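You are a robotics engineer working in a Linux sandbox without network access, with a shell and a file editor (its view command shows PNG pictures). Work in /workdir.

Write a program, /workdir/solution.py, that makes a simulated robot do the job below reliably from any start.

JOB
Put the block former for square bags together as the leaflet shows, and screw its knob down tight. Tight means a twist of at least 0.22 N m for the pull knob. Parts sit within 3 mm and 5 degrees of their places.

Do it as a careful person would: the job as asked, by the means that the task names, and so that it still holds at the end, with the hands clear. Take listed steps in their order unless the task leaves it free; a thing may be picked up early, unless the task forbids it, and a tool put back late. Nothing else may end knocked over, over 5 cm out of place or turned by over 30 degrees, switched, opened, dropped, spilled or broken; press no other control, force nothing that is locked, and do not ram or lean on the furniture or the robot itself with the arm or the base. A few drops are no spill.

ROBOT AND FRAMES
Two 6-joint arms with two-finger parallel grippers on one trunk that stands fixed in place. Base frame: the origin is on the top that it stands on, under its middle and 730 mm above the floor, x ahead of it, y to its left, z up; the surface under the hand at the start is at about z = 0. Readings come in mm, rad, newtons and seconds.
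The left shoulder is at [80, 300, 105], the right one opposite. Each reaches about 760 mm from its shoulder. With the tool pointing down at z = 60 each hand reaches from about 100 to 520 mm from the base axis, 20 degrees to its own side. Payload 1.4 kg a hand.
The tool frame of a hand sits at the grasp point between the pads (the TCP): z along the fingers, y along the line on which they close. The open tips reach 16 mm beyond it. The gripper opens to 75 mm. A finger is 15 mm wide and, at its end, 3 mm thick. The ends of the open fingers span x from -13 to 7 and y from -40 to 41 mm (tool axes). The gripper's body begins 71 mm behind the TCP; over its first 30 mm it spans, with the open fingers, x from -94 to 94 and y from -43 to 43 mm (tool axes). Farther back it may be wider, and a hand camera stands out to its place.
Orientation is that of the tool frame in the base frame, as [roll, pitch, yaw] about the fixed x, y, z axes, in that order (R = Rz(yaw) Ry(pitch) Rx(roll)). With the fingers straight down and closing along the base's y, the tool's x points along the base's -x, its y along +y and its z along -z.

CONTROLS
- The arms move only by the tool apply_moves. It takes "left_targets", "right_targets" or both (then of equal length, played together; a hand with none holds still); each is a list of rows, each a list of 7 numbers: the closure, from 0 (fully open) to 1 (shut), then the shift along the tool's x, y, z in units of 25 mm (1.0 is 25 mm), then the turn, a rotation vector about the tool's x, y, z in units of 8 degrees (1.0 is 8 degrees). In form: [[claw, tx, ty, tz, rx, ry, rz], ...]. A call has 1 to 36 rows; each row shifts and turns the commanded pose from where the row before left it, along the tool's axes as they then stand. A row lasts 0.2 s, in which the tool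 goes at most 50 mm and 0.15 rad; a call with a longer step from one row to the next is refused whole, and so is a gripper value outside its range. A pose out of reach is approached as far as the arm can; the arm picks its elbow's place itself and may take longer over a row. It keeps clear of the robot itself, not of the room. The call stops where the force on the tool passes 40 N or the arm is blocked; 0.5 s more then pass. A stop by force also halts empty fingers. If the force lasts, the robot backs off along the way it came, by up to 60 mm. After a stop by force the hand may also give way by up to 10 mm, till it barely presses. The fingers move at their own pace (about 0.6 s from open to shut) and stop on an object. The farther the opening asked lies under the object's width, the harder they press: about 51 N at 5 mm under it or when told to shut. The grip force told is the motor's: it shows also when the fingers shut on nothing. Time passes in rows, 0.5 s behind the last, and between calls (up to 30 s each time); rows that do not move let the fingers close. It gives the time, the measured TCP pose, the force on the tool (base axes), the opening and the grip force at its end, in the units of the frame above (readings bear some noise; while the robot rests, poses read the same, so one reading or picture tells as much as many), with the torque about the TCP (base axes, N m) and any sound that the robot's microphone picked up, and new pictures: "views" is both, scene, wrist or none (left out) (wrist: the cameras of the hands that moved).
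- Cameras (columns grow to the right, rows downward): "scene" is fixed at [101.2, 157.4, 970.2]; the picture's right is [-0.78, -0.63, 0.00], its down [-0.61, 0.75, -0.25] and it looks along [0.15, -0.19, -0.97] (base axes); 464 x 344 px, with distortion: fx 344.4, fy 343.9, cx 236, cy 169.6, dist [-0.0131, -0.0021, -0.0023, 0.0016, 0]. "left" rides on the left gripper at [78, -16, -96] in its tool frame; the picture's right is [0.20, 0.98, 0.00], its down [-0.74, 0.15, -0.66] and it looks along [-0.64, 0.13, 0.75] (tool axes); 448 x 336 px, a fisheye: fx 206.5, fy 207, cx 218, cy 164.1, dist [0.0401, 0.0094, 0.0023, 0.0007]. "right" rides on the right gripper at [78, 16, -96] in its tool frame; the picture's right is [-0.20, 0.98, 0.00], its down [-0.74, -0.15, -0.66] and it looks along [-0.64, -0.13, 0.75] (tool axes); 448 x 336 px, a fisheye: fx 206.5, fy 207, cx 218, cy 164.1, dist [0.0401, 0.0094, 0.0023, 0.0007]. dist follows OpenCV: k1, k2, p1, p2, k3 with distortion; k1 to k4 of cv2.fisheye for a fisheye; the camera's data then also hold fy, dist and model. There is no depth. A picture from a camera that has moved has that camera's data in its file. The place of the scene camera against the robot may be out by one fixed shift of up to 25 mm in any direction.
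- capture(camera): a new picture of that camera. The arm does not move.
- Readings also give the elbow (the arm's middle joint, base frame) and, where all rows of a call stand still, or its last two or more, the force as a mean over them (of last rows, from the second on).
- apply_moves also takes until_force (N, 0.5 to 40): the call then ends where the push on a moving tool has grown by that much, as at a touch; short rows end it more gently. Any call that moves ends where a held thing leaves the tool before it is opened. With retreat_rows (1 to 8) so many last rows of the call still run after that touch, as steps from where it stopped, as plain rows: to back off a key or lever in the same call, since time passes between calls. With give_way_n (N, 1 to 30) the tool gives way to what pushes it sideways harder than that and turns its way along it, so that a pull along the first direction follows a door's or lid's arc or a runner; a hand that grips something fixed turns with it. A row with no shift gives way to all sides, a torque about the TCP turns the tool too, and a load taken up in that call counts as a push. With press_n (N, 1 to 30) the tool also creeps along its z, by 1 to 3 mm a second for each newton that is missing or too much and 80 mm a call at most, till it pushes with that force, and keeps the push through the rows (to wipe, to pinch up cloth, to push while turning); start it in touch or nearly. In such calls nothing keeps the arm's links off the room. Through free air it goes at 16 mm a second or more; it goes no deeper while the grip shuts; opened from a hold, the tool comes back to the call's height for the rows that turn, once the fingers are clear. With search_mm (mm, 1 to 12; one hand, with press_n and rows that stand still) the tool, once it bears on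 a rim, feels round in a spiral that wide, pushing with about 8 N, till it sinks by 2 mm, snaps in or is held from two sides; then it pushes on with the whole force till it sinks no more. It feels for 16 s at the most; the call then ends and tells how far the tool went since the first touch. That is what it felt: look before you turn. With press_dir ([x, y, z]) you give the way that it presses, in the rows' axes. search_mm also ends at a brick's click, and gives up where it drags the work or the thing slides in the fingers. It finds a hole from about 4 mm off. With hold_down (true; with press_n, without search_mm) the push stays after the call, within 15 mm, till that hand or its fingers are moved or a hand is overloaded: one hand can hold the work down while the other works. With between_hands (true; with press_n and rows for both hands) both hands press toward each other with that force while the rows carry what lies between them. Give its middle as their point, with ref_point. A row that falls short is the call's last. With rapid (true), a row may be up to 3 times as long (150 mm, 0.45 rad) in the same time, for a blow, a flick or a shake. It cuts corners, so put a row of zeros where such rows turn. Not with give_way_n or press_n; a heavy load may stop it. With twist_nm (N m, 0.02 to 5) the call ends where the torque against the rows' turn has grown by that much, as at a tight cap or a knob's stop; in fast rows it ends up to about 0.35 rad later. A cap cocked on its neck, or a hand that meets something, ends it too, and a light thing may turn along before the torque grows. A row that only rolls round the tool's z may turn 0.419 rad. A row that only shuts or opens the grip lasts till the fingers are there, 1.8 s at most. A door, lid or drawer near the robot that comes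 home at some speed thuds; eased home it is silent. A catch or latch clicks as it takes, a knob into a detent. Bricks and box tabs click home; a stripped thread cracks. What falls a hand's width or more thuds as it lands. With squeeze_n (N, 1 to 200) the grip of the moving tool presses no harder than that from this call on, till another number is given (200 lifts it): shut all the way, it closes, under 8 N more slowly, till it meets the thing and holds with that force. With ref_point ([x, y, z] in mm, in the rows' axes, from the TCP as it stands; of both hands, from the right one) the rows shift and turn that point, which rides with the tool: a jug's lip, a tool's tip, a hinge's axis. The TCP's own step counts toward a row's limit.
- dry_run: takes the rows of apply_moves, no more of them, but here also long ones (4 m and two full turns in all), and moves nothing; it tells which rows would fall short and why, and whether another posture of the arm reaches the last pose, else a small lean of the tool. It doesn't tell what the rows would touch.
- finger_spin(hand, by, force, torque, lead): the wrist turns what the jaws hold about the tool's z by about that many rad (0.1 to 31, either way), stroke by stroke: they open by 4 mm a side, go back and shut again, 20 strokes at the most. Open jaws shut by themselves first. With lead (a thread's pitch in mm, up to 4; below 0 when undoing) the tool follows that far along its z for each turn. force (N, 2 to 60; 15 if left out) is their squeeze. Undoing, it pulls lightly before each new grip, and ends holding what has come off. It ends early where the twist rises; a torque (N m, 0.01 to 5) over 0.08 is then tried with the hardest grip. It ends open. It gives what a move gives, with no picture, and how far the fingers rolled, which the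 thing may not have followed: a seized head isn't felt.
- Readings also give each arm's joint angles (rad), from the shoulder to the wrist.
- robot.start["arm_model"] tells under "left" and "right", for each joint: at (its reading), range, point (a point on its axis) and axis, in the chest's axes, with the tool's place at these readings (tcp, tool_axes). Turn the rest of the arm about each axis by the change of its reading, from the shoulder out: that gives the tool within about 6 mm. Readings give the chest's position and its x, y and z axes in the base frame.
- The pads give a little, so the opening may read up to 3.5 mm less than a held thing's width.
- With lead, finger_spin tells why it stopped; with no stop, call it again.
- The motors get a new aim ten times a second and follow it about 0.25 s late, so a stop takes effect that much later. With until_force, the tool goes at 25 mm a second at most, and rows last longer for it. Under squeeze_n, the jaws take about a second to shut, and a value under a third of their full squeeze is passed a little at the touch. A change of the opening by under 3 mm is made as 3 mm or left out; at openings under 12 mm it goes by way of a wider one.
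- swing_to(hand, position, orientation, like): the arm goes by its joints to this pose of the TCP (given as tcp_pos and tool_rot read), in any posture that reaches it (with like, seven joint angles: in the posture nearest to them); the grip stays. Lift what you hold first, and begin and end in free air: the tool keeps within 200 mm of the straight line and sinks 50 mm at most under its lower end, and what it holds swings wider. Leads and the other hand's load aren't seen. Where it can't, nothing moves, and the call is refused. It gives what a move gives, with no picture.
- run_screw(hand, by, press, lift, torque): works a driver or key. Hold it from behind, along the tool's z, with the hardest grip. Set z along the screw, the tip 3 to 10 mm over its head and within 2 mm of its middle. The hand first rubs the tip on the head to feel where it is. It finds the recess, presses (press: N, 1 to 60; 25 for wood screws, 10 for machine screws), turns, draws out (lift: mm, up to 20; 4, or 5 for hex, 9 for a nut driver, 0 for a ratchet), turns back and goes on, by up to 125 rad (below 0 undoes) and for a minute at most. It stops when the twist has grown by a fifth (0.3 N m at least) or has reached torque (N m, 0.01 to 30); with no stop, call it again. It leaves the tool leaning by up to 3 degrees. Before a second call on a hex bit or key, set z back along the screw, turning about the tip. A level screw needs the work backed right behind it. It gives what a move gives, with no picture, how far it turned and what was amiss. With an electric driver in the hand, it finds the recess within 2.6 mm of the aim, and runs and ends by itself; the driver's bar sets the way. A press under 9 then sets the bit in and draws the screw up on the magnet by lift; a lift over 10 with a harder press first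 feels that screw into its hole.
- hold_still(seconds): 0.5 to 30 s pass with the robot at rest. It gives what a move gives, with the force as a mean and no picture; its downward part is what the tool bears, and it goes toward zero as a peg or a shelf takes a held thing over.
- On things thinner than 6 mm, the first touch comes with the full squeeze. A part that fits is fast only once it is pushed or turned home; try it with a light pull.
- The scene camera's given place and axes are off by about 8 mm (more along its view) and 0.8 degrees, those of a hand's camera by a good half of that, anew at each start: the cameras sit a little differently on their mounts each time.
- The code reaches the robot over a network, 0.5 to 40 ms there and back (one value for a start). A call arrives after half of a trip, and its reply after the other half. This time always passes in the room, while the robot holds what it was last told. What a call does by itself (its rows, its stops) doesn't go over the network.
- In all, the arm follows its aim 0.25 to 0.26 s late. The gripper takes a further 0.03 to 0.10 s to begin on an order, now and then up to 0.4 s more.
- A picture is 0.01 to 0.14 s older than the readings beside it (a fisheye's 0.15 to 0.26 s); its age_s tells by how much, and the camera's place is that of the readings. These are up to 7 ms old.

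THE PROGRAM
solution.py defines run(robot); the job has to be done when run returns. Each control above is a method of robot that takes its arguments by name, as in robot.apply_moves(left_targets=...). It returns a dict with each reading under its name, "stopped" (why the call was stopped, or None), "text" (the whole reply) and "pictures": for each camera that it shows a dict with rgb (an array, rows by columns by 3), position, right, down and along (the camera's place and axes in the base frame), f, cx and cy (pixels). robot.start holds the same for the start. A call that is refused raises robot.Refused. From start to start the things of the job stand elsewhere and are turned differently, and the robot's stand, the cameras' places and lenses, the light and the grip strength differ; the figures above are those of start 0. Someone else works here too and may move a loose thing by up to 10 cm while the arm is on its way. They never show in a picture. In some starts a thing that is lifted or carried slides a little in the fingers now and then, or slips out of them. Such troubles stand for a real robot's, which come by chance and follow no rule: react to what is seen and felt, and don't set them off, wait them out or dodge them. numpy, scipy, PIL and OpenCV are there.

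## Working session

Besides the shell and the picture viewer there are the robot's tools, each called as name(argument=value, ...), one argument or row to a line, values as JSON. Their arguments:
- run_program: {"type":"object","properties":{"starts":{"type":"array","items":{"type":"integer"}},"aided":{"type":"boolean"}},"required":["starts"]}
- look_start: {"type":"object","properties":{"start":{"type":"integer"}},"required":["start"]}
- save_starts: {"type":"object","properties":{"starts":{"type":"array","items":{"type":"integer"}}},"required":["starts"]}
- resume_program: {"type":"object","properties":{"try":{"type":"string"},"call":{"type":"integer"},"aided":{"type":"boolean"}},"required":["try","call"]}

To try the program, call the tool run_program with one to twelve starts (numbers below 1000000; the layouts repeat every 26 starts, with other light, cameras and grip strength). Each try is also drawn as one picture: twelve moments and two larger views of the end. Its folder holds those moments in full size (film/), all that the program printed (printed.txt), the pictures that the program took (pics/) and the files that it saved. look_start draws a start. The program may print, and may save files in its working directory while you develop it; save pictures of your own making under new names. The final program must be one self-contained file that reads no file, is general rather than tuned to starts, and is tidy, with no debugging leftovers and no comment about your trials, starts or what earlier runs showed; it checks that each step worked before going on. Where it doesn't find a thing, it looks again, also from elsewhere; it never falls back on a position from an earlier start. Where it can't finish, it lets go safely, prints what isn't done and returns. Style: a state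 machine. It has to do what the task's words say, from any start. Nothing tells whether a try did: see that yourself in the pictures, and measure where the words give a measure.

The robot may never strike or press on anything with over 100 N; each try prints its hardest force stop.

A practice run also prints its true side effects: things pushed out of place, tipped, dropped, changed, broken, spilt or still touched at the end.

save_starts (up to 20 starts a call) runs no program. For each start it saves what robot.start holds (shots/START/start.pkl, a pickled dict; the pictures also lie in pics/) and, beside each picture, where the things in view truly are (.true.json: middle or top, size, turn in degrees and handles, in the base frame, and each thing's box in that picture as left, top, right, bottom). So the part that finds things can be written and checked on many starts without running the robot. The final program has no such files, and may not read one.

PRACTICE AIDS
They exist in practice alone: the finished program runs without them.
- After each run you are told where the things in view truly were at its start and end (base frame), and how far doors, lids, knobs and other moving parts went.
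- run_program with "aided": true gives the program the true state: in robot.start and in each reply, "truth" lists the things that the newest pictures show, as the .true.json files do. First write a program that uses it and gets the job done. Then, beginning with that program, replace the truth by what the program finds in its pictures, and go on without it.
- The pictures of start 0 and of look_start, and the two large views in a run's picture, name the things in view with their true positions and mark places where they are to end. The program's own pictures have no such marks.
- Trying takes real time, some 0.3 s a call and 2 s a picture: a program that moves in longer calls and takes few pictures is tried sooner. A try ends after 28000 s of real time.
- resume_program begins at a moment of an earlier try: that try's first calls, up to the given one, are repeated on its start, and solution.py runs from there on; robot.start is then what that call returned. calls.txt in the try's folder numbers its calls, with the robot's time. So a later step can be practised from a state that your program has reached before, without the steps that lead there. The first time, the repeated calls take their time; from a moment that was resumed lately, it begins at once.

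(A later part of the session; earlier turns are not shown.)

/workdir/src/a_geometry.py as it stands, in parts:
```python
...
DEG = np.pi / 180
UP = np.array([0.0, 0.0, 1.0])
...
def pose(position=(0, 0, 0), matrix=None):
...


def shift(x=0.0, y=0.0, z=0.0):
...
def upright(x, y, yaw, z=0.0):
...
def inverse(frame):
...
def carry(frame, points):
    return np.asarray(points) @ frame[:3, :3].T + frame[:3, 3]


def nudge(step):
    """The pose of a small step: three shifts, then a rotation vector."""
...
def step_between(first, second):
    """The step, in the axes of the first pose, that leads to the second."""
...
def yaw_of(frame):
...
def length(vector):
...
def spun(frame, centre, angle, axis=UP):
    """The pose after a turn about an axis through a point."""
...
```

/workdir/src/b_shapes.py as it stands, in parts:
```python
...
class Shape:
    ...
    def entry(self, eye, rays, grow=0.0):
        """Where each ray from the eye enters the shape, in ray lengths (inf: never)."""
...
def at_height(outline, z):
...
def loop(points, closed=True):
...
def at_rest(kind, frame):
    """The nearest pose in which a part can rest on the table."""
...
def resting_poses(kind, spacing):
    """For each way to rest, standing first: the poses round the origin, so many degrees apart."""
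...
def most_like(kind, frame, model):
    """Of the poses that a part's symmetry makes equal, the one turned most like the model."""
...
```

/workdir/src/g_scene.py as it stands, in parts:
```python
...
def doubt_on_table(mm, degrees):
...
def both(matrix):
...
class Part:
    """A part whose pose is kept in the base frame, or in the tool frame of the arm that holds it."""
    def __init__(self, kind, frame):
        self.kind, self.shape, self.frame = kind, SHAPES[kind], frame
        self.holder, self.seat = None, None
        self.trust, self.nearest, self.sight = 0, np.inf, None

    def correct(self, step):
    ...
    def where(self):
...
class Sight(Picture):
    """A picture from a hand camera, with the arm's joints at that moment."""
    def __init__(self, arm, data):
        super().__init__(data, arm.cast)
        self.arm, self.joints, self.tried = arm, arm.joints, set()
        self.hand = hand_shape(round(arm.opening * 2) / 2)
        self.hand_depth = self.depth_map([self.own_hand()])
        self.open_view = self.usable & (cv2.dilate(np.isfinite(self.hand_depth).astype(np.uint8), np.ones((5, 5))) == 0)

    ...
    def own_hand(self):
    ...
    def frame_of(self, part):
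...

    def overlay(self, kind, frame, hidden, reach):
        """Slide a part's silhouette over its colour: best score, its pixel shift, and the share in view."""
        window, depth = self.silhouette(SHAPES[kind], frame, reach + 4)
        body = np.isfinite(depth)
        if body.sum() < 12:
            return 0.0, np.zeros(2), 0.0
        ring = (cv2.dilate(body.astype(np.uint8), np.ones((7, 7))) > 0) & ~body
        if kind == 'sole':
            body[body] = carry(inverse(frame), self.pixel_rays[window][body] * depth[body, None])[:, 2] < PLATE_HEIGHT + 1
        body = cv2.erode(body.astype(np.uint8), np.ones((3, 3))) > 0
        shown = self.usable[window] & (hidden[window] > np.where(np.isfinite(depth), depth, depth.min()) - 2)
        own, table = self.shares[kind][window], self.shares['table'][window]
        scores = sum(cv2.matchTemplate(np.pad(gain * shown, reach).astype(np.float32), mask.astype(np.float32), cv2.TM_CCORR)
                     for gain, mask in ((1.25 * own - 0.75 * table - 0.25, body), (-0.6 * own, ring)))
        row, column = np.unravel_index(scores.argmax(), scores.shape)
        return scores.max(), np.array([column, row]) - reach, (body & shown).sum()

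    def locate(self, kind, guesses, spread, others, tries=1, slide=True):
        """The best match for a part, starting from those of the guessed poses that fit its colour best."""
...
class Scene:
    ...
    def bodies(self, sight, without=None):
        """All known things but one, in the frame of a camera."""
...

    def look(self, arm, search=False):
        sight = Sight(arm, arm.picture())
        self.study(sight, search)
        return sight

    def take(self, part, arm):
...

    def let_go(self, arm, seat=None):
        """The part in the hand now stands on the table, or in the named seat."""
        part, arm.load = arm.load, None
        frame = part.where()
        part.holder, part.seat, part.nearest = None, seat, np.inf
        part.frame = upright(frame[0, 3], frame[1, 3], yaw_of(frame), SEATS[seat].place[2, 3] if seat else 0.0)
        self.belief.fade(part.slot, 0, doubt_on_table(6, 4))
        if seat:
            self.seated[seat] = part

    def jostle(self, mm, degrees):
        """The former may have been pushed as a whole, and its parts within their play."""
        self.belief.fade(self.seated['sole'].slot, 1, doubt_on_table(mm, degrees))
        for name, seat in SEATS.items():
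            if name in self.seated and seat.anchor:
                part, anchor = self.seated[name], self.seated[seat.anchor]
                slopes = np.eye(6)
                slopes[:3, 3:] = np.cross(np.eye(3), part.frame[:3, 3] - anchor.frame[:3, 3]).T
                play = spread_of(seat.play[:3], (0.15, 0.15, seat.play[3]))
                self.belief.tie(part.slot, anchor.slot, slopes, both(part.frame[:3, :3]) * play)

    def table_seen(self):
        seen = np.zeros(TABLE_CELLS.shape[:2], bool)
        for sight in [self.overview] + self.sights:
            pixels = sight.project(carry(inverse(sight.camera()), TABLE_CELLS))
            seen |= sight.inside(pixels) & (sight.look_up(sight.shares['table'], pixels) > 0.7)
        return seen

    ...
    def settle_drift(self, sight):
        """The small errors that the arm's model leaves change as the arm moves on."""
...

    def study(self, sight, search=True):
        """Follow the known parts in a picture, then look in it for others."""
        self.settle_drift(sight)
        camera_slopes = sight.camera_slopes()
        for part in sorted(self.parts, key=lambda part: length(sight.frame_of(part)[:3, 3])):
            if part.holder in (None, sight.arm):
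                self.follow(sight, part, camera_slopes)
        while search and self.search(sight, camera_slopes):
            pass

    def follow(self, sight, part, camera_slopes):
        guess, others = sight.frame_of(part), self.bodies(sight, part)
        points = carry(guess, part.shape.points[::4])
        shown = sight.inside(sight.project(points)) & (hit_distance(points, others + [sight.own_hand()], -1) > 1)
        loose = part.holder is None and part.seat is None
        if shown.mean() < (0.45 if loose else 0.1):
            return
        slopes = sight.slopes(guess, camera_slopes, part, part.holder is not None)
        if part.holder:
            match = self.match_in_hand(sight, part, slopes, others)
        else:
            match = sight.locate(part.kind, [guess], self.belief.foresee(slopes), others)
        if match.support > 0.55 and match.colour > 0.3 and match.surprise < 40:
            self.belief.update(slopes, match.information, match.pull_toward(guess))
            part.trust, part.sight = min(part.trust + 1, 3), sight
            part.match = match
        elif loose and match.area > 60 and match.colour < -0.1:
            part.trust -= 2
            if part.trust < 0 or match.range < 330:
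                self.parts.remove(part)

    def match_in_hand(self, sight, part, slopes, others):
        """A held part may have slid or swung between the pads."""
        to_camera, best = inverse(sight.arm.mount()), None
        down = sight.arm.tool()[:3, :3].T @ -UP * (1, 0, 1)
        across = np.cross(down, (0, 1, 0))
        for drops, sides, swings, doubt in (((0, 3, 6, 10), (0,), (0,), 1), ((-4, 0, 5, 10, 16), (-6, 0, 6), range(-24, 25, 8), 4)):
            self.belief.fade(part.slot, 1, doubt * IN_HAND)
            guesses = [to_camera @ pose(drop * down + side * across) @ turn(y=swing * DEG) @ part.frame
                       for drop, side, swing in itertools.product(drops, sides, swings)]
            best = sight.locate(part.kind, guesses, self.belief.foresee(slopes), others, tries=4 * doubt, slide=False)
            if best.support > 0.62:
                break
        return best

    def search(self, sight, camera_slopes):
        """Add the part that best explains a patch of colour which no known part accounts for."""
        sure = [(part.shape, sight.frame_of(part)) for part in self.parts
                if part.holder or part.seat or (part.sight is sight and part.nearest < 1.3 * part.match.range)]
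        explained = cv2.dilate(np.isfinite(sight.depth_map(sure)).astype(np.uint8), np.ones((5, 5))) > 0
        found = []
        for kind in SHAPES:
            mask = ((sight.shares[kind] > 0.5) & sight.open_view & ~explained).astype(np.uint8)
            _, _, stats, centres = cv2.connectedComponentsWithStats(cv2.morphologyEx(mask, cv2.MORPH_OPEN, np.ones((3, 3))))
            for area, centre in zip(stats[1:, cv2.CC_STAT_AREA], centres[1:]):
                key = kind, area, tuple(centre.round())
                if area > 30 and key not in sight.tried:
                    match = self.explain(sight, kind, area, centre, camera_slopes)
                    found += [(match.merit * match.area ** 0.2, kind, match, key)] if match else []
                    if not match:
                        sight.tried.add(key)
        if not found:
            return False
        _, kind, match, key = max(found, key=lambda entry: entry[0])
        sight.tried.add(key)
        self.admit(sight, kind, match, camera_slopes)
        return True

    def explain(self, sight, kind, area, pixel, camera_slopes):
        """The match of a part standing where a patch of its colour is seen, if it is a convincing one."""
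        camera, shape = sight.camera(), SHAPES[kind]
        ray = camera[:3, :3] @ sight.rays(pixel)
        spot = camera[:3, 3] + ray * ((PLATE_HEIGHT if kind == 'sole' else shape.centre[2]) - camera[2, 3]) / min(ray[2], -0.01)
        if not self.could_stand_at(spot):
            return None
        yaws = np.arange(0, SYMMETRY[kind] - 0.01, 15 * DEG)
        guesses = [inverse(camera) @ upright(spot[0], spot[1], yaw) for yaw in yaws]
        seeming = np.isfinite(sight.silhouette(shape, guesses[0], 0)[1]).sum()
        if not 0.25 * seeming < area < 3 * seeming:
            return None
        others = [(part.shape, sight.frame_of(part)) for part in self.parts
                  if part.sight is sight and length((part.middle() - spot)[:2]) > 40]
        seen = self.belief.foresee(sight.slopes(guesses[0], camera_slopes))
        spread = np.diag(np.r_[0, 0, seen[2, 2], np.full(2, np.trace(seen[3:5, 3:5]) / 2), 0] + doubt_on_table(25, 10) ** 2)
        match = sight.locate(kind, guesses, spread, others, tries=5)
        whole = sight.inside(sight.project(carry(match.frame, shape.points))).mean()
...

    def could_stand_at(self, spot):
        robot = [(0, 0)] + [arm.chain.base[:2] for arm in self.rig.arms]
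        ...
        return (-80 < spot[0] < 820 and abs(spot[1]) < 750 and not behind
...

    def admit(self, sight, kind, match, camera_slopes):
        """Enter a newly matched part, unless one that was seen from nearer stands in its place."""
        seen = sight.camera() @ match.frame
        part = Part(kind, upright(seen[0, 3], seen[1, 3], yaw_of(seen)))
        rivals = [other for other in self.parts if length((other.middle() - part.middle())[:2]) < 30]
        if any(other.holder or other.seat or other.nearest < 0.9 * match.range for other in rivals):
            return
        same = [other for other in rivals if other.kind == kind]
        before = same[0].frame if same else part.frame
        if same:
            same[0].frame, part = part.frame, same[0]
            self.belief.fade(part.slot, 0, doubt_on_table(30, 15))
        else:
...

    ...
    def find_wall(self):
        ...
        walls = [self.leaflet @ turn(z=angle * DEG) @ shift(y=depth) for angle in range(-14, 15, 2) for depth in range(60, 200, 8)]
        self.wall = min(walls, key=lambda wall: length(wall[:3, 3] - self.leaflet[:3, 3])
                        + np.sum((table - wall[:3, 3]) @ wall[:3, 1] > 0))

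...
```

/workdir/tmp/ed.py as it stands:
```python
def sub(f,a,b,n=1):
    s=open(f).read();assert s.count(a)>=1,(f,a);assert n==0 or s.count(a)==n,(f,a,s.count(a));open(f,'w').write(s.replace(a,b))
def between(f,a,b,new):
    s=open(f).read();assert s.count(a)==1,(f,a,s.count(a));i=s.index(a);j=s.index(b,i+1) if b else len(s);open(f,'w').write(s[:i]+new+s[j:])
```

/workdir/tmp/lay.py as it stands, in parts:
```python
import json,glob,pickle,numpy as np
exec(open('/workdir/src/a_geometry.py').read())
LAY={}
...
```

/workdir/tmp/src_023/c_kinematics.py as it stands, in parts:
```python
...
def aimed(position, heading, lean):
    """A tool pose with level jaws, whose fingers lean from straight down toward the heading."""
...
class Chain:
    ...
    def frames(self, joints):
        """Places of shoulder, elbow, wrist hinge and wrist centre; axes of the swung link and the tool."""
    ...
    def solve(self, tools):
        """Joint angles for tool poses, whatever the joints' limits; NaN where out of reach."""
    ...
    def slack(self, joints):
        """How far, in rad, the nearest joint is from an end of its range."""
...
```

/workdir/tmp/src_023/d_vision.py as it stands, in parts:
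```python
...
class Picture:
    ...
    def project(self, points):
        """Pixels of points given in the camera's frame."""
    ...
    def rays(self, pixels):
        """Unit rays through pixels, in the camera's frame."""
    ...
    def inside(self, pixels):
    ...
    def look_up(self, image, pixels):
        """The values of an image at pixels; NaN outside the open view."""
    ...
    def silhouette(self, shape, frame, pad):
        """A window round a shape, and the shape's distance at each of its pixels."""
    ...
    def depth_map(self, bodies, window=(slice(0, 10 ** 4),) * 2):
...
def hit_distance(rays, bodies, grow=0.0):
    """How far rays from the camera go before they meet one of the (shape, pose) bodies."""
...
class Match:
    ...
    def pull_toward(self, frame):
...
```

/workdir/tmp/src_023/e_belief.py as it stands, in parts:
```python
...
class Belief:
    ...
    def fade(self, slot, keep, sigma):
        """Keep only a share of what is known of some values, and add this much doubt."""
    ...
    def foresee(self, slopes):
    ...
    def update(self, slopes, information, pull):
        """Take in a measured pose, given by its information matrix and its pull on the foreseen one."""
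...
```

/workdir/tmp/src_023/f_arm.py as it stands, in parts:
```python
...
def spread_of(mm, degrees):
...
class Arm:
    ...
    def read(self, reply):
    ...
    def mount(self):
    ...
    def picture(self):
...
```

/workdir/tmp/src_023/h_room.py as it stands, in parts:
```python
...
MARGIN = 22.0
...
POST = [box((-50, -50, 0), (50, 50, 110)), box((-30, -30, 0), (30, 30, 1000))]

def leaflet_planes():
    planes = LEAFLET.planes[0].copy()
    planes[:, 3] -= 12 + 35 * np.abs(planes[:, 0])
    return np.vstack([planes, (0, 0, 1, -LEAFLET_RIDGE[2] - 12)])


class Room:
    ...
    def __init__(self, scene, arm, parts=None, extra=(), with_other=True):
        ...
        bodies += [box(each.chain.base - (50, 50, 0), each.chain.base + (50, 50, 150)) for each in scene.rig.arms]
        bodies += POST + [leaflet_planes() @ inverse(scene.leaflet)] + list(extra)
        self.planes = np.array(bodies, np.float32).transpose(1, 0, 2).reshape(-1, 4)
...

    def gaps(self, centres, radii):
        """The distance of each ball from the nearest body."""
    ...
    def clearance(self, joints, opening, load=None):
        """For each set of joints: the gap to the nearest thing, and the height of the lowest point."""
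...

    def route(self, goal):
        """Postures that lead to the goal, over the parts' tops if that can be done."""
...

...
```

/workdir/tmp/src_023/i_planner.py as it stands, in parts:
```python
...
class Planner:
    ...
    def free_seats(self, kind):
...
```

View /workdir/tmp/a.png

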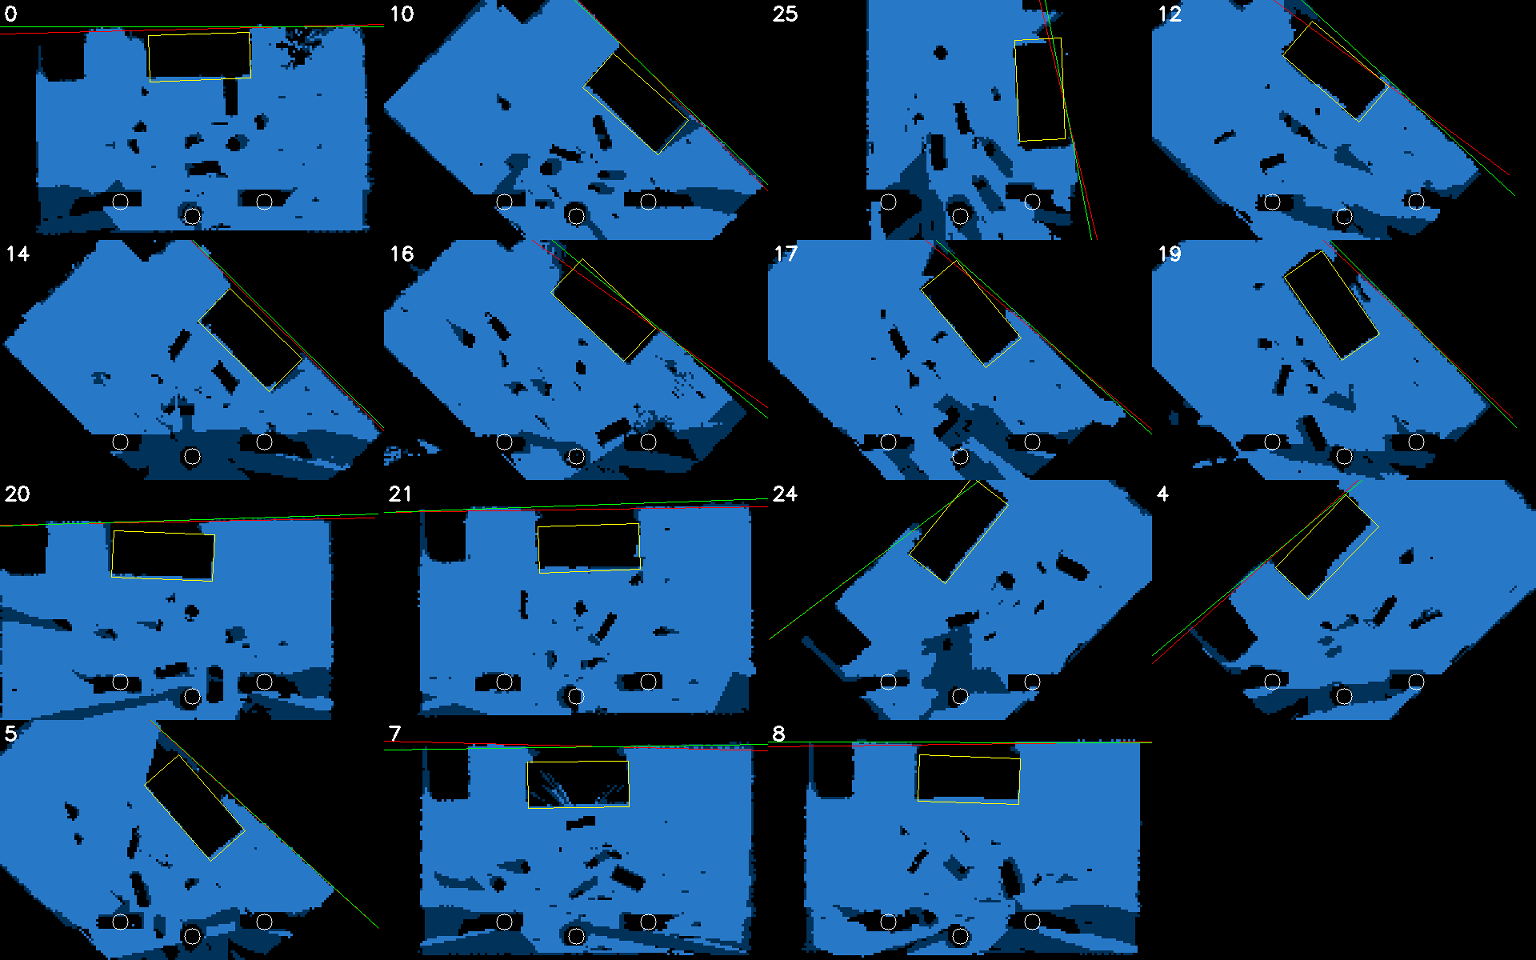

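```bash
cd /workdir && python3 - <<'E'
exec(open('tmp/ed.py').read())
f='src/g_scene.py'
sub(f,'''        self.wall = min(walls, key=lambda wall: length(wall[:3, 3] - self.leaflet[:3, 3])
                        + np.sum((table - wall[:3, 3]) @ wall[:3, 1] > 0))''',
'''        self.wall = min(walls, key=lambda wall: (wall[:3, 3] - (250, 0, 0)) @ wall[:3, 1]
                        + 2 * np.sum((table - wall[:3, 3]) @ wall[:3, 1] > 0))''')
sub(f,"        self.trust, self.nearest, self.sight = 0, np.inf, None\n","        self.trust, self.nearest, self.sight, self.match = 0, np.inf, None, None\n")
sub(f,'''    def overlay(self, kind''','''    def patches(self, kind, ignored=False):
        """Area and middle of each patch that has a part's colour."""
        mask = np.uint8((self.shares[kind] > 0.5) & self.open_view & np.logical_not(ignored))
        _, _, stats, centres = cv2.connectedComponentsWithStats(cv2.morphologyEx(mask, cv2.MORPH_OPEN, np.ones((3, 3))))
        return [(area, tuple(centre.round())) for area, centre in zip(stats[1:, cv2.CC_STAT_AREA], centres[1:]) if area > 30]

    def overlay(self, kind''')
sub(f,'''    def look(self, arm, search=False):
        sight = Sight(arm, arm.picture())
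        self.study(sight, search)
        return sight
''','''    def free_seats(self, kind=None):
        return [name for name, seat in SEATS.items() if name not in self.seated and kind in (None, seat.kind)]

    def missing(self):
        """The kinds of which fewer parts are known than the former needs."""
        return list(collections.Counter(seat.kind for seat in SEATS.values())
                    - collections.Counter(part.kind for part in self.parts))

    def misfit(self, name):
        """How far a seated part is from its place on the sole: mm aside, mm up, and degrees."""
        part, place = self.seated[name], self.seated['sole'].frame @ SEATS[name].place
        step = step_between(place, most_like(part.kind, part.frame, place))
        return np.array([length(step[:2]), step[2], length(step[3:]) / DEG])

    def look(self, arm, search=False):
        sight = Sight(arm, arm.picture())
        self.study(sight, search or bool(self.missing()))
        return sight

    def forget(self, part):
        self.parts = [other for other in self.parts if other is not part]
        self.seated.pop(part.seat, None)
''')
between(f,'    def let_go(self','    def table_seen(self','''    def let_go(self, arm, seat=None):
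        """The part in the hand now rests on the table, or in the named seat."""
        part, arm.load = arm.load, None
        part.frame = shift(z=SEATS[seat].place[2, 3] if seat else 0.0) @ at_rest(part.kind, part.where())
        part.holder, part.seat, part.nearest = None, seat, np.inf
        self.belief.fade(part.slot, 0, doubt_on_table(6, 4))
        if seat:
            self.seated[seat] = part

    def jostle(self, mm, degrees):
        """The former may have been pushed as a whole, and its parts within their play."""
        self.belief.fade(self.seated['sole'].slot, 1, doubt_on_table(mm, degrees))
        for name, seat in SEATS.items():
            if name in self.seated and seat.anchor:
                part, anchor = self.seated[name], self.seated[seat.anchor]
                place = anchor.frame @ inverse(SEATS[seat.anchor].place) @ seat.place
                step = step_between(place, most_like(part.kind, part.frame, place))
                part.frame = place @ nudge(step * (0.5, 0.5, 1, 0.5, 0.5, 1 if seat.anchor == 'sole' else 0.5))
                slopes = np.eye(6)
                slopes[:3, 3:] = np.cross(np.eye(3), part.frame[:3, 3] - anchor.frame[:3, 3]).T
                play = spread_of(seat.play[:3], (0.15, 0.15, seat.play[3]))
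                self.belief.tie(part.slot, anchor.slot, slopes, both(part.frame[:3, :3]) * play)

''')
between(f,'    def study(self','    def match_in_hand(self','''    def study(self, sight, search=True):
        """Follow the known parts in a picture, then look in it for others."""
        self.settle_drift(sight)
        camera_slopes = sight.camera_slopes()
        parts = sorted(self.parts, key=lambda part: length(sight.frame_of(part)[:3, 3]))
        missed = [part for part in parts if part.holder in (None, sight.arm) and not self.follow(sight, part, camera_slopes)]
        if any(part.seat for part in missed) and not self.former_in(sight):
            self.find_former(sight, camera_slopes)
        while search and self.search(sight, camera_slopes):
            pass

    def former_in(self, sight):
        return any(part.sight is sight for part in self.seated.values() if part.kind != 'knob' and not self.is_buried(part))

    def is_buried(self, part):
        """Under its blocks only a rim of the sole shows, which mirrors the table's colour."""
        return part.seat == 'sole' and 'first filler' in self.seated

    def follow(self, sight, part, camera_slopes):
        """Correct a part's pose by a picture; False if the part should show there and does not."""
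        guess, others = sight.frame_of(part), self.bodies(sight, part)
        points = carry(guess, part.shape.points[::4])
        shown = sight.inside(sight.project(points)) & (hit_distance(points, others + [sight.own_hand()], -1) > 1)
        loose = part.holder is None and part.seat is None
        if shown.mean() < (0.45 if loose else 0.1):
            return True
        slopes = sight.slopes(guess, camera_slopes, part, part.holder is not None)
        if part.holder:
            match = self.match_in_hand(sight, part, slopes, others)
        else:
            match = sight.locate(part.kind, [guess], self.belief.foresee(slopes), others, slide=not self.is_buried(part))
        coloured = match.colour > (0.3 if match.support < 0.85 else -0.05) or self.is_buried(part)
        if match.support > 0.55 and coloured and match.surprise < 40:
            self.belief.update(slopes, match.information, match.pull_toward(guess))
            part.trust, part.sight, part.match = min(part.trust + 1, 3), sight, match
        elif loose and match.area > 60:
            gone, close = match.colour < -0.1, match.range < 330
            part.trust -= 2 * gone + close + (gone and close)
            if part.trust < 0:
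                self.forget(part)
        return part.sight is sight

    def find_former(self, sight, camera_slopes):
        """The former is not where it was: look for its top part, and move the others along with that."""
        top = next(self.seated[name] for name in ('cover', 'core', 'sole') if name in self.seated)
        poses = shift(z=top.frame[2, 3]) @ resting_poses(top.kind, 15)[0]
        matches = [self.explain(sight, top.kind, patch, poses, camera_slopes) for patch in sight.patches(top.kind)]
        match = max(filter(None, matches), key=lambda match: match.merit, default=None)
        if match and match.support > 0.6 and match.colour > 0.4:
            before, seen = top.frame, most_like(top.kind, sight.camera() @ match.frame, top.frame)
            moved = upright(*seen[:2, 3], yaw_of(seen)) @ inverse(upright(*before[:2, 3], yaw_of(before)))
            if length(seen[:3, 3] - before[:3, 3]) < 150:
                for part in self.seated.values():
                    part.frame = moved @ part.frame
                self.jostle(4.0, 3.0)
                for part in list(self.seated.values())[::-1]:
                    self.follow(sight, part, camera_slopes)

''')
between(f,'    def search(self','    def could_stand_at(self','''    def search(self, sight, camera_slopes):
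        """Add the part that best explains a patch of colour which no known part accounts for."""
        sure = [(part.shape, sight.frame_of(part)) for part in self.parts
                if part.holder or part.seat or (part.sight is sight and part.nearest < 1.3 * part.match.range)]
        explained = cv2.dilate(np.uint8(np.isfinite(sight.depth_map(sure))), np.ones((5, 5))) > 0
        found = []
        for kind in filter(self.free_seats, SHAPES):
            for patch in sight.patches(kind, explained):
                if (kind, patch) not in sight.explanations:
                    sight.explanations[kind, patch] = self.best_explanation(sight, kind, patch, camera_slopes)
                match = sight.explanations[kind, patch]
                found += [(match.merit * match.area ** 0.2, kind, patch, match)] if match else []
        if found:
            _, kind, patch, match = max(found, key=lambda entry: entry[0])
            sight.explanations[kind, patch] = None
            self.admit(sight, kind, match, camera_slopes)
        return bool(found)

    def best_explanation(self, sight, kind, patch, camera_slopes):
        """Parts are taken to stand until something has gone wrong; after that they may also lie."""
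        ways = resting_poses(kind, 15)[:None if self.shaken else 1]
        matches = [self.explain(sight, kind, patch, poses, camera_slopes) for poses in ways]
        return max((match for match in matches if match and self.is_convincing(sight, kind, match)), default=None,
                   key=lambda match: match.merit + 0.04 * (match is matches[0]))

    def explain(self, sight, kind, patch, poses, camera_slopes):
        """The best match of a part that rests, in one of these poses, where a patch of its colour is seen."""
        camera, shape, (area, pixel) = sight.camera(), SHAPES[kind], patch
        ray = camera[:3, :3] @ sight.rays(pixel)
        bulk = carry(poses, PLATE_HEIGHT * UP if kind == 'sole' else shape.centre)
        spot = camera[:3, 3] + ray * (bulk[0, 2] - camera[2, 3]) / min(ray[2], -0.01)
        if not self.could_stand_at(spot):
            return None
        guesses = [inverse(camera) @ pose(spot - offset) @ each for each, offset in zip(poses, bulk)]
        seeming = [np.isfinite(sight.silhouette(shape, guess, 0)[1]).sum() for guess in guesses[:7:3]]
        if not 0.25 * min(seeming) < area < 2.5 * max(seeming):
            return None
        others = [(part.shape, sight.frame_of(part)) for part in self.parts
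                  if (part.sight is sight or part.holder) and length((part.middle() - spot)[:2]) > 40]
        seen = self.belief.foresee(sight.slopes(inverse(camera) @ pose(spot), camera_slopes))
        spread = np.diag(np.r_[0, 0, seen[2, 2], np.full(2, np.trace(seen[3:5, 3:5]) / 2), 0] + doubt_on_table(25, 10) ** 2)
        spread = both(poses[0, :3, :3].T) @ spread @ both(poses[0, :3, :3])
        match = sight.locate(kind, guesses, spread, others, tries=5)
        if SYMMETRY[kind] > np.pi:
            twin = spun(match.frame, carry(match.frame, shape.centre), np.pi, match.frame[:3, 2])
            if (camera @ twin)[2, :3] @ (camera @ match.frame)[2, :3] > 0:
                match = max(match, sight.locate(kind, [twin], spread, others, slide=False), key=lambda match: match.merit)
        return match

    def is_convincing(self, sight, kind, match):
        """A good fit, nearly all in the picture, with table round it: the leaflet's drawings have paper."""
        if match.support < 0.62 or match.colour < 0.5:
            return False
        shape, camera = SHAPES[kind], sight.camera()
        whole = sight.inside(sight.project(carry(match.frame, shape.points))).mean()
        middle, size, angle = cv2.minAreaRect(np.float32(carry(camera @ match.frame, shape.skeleton)[:, :2]))
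        corners = at_height(cv2.boxPoints((middle, (size[0] + 20, size[1] + 20), angle)), 0)
        ring = sight.project(carry(inverse(camera), np.vstack([np.linspace(a, b, 6) for a, b in loop(corners)])))
        table, paper = [np.nansum(sight.look_up(sight.shares[name], ring)) for name in ('table', 'sole')]
        return whole > 0.75 and table > max(5, 1.5 * paper) and self.could_stand_at(np.r_[middle, 0])

''')
sub(f,"self.arm, self.joints, self.tried = arm, arm.joints, set()","self.arm, self.joints, self.explanations = arm, arm.joints, {}")
between(f,'    def admit(self','        same = [other','''    def admit(self, sight, kind, match, camera_slopes):
        """Enter a newly matched part, unless one that was seen from nearer, or fits better, is in its place."""
        part = Part(kind, at_rest(kind, sight.camera() @ match.frame))
        rivals = [other for other in self.parts if length((other.middle() - part.middle())[:2]) < 30]
        for other in rivals:
            if other.sight is sight and other.match.merit > match.merit - 0.02:
                other.nearest = min(other.nearest, other.match.range)
                return
        if any(other.holder or other.seat or other.nearest < 0.9 * match.range for other in rivals):
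            return
''')
sub('src/a_geometry.py','''    return np.asarray(points) @ frame[:3, :3].T + frame[:3, 3]''','''    """Points taken into a frame, or one point into each of several frames."""
    return np.asarray(points) @ frame[..., :3, :3].swapaxes(-1, -2) + frame[..., :3, 3]''')
sub(f,"((-4, 0, 5, 10, 16), (-6, 0, 6), range(-24, 25, 8), 4)):","((-4, 0, 5, 10, 16), (-6, 0, 6), range(-24, 25, 8), 4),\n                                            ((0, 8), (0,), range(-96, 97, 8), 4)):")
f='src/h_room.py'
sub(f,"bodies += POST + [leaflet_planes() @ inverse(scene.leaflet)] + list(extra)","bodies += POST + [leaflet_planes() @ inverse(scene.leaflet), WALL @ inverse(scene.wall)] + list(extra)")
sub(f,"\n\n\ndef leaflet_planes","\nWALL = box((-3000, -10, -3000), (3000, 3000, 3000))\n\n\ndef leaflet_planes")
sub(f,'''    def route(self, goal):''','''    def viewpoints(self, target):
        """The joints at which the hand's camera has a free view of a point, and the camera's places."""
        arm, tools, eyes = self.arm, [], []
        for heading, lean, distance in itertools.product(range(-150, 181, 30), (5, 20, 35), (230, 300)):
            tool = aimed((0, 0, 0), heading * DEG, lean * DEG)
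            eyes.append(target - distance * aimed((0, 0, 0), heading * DEG, (lean + 20) * DEG)[:3, 2])
            tools.append(pose(eyes[-1] - carry(tool, arm.mount()[:3, 3])) @ tool)
        joints, eyes = np.nan_to_num(arm.solve(np.array(tools))), np.array(eyes)
        in_sight = self.gaps(np.linspace(eyes, 0.35 * eyes + 0.65 * target, 8), 0).min(0) > 0
        free = (arm.chain.slack(joints) > 0.08) & (self.clearance(joints, arm.opening) > (MARGIN, 110)).all(1)
        return joints[free & in_sight], eyes[free & in_sight]

    def route(self, goal):''')
E
OMP_NUM_THREADS=1 python3 tmp/w3.py | sort -n; OMP_NUM_THREADS=1 python3 tmp/surv.py
```

```text
0 [2. 9. 1.] [(-89, [714, 723]), (-88, [715, 736])]
4 [  7. -16.  -1.] [(-44, [376, 806]), (-44, [381, 811])]
5 [-5.  3.  1.] [(-134, [713, 297]), (-134, [713, 297])]
7 [-1.  2. -1.] [(-89, [735, 742]), (-89, [735, 742])]
8 [  5. -10.  -1.] [(-89, [735, 742]), (-90, [755, 754])]
10 [22. 16.  2.] [(-135, [812, 386]), (-134, [815, 399])]
12 [-6. -1.  0.] [(-133, [699, 288]), (-134, [703, 282])]
14 [ 1.  0. -1.] [(-137, [816, 379]), (-135, [813, 391])]
16 [11. 19. -1.] [(-128, [763, 398]), (-130, [786, 403])]
17 [ -7. -18.  -1.] [(-132, [759, 358]), (-134, [774, 358])]
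19 [ 5. -6. -1.] [(-135, [759, 333]), (-135, [764, 338])]
20 [-11.   1.   0.] [(-90, [663, 667]), (-90, [671, 674])]
21 [-6.  3.  1.] [(-89, [719, 727]), (-88, [723, 744])]
24 [-11.  17.   1.] [(-45, [382, 809]), (-45, [382, 809])]
25 [48. -4. -0.] [(-169, [806, 218]), (-179, [783, 183])]
0 [True, True] [-14.   9.   1.] [-6.  5. -0.] [-2.  5.  1.] 2s 22s 
    sol 6/0, cor 8/1, fil 6/0, gus 6/0, fil 6/0, gus 9/1, cov 9/0, kno 9/2
10 [True, True] [-6. -8.  2.] [10. 12.  1.] [22. 16.  2.] 3s 24s 
    sol 12/2, cor 10/2, fil 21/2, gus 8/2, fil 11/2, gus 6/2, cov 16/2, kno 16/0
25 [True, True] [ 32. -12.  -8.] [52.  0. -3.] [48.  0. -0.] 2s 11s 
    sol 12/0, cor 16/-1, fil 14/-1, gus 13/-1, fil 11/-1, gus 8/-1, cov 11/-0, kno 14/0
12 [True, True] [34. 23.  0.] [34. 19. -2.] [-10.  -5.   0.] 2s 18s 
    sol 12/0, cor 8/1, fil 9/-0, gus 9/1, fil 8/-0, gus 7/0, cov 11/0, kno 9/-6
14 [True, True] [ 9.  0. -3.] [ 1.  0. -1.] [ 1.  0. -1.] 2s 21s 
    sol 8/-1, cor 9/-1, fil 7/-1, gus 7/-1, fil 10/-0, gus 11/-0, cov 11/-0, kno 5/1
16 [True, True] [-5. -5. -2.] [15. 23. -0.] [11. 19. -1.] 3s 18s 
    sol 9/-0, cor 10/0, fil 9/0, gus 9/0, fil 7/1, gus 9/0, cov 9/1, kno 6/-3
17 [True, True] [-9. -8. -2.] [-5. -4. -1.] [ -5. -16.  -1.] 2s 13s 
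    sol 2/-1, cor 1/-1, fil 5/-0, gus 3/-0, fil 2/-1, gus 7/-0, cov 5/-1, kno 2/-5
19 [True, True] [33. 18. -1.] [ 1. -2. -0.] [ 5. -6. -1.] 2s 13s 
    sol 0/-1, cor 2/-1, fil 2/-1, gus 7/0, fil 2/-0, gus 1/-0, cov 4/-1, kno 5/0
20 [True, True] [37. 13.  3.] [-11.  21.  -1.] [-11.   5.   0.] 2s 23s 
    sol 15/-1, cor 13/-0, fil 15/0, gus 15/1, fil 14/0, gus 13/0, cov 16/0, kno 13/-1
21 [True, True] [10.  7. -3.] [-10.   7.  -0.] [-10.   3.  -0.] 3s 22s 
    sol 6/0, cor 4/0, fil 6/0, gus 5/0, fil 2/-0, gus 2/0, cov 4/-0, kno 5/7
24 [True, True] [25. 17.  4.] [-11.  17.   1.] [-11.  17.   1.] 2s 14s 
    sol 13/1, cor 10/0, fil 14/1, gus 11/2, fil 6/0, gus 7/1, cov 6/1, kno 9/1
4 [True, True] [ 7. 32. -2.] [ 3. -8. -1.] [  7. -16.  -1.] 3s 17s 
    sol 12/-2, cor 16/-2, fil 6/-1, gus 7/-1, fil 18/-1, gus 17/-3, cov 9/-2, kno 2/1
5 [True, True] [35. -1. -8.] [-5.  3.  1.] [-5. -1.  2.] 2s 15s 
    sol 13/1, cor 19/2, fil 18/2, gus 8/1, fil 10/1, gus 6/1, cov 10/1, kno 14/-3
7 [True, True] [-9.  2. -0.] [-9. -2. -1.] [-1.  2. -1.] 2s 22s 
    sol 3/-1, cor 6/-0, fil 5/-0, gus 6/-0, fil 5/-1, gus 5/-1, cov 6/0, kno 4/8
8 [True, True] [-19.  26.   2.] [ 13. -10.   2.] [  5. -10.  -1.] 2s 21s 
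    sol 11/-1, cor 7/-1, fil 11/0, gus 13/-1, fil 8/-1, gus 9/-1, cov 9/-1, kno 13/3
```

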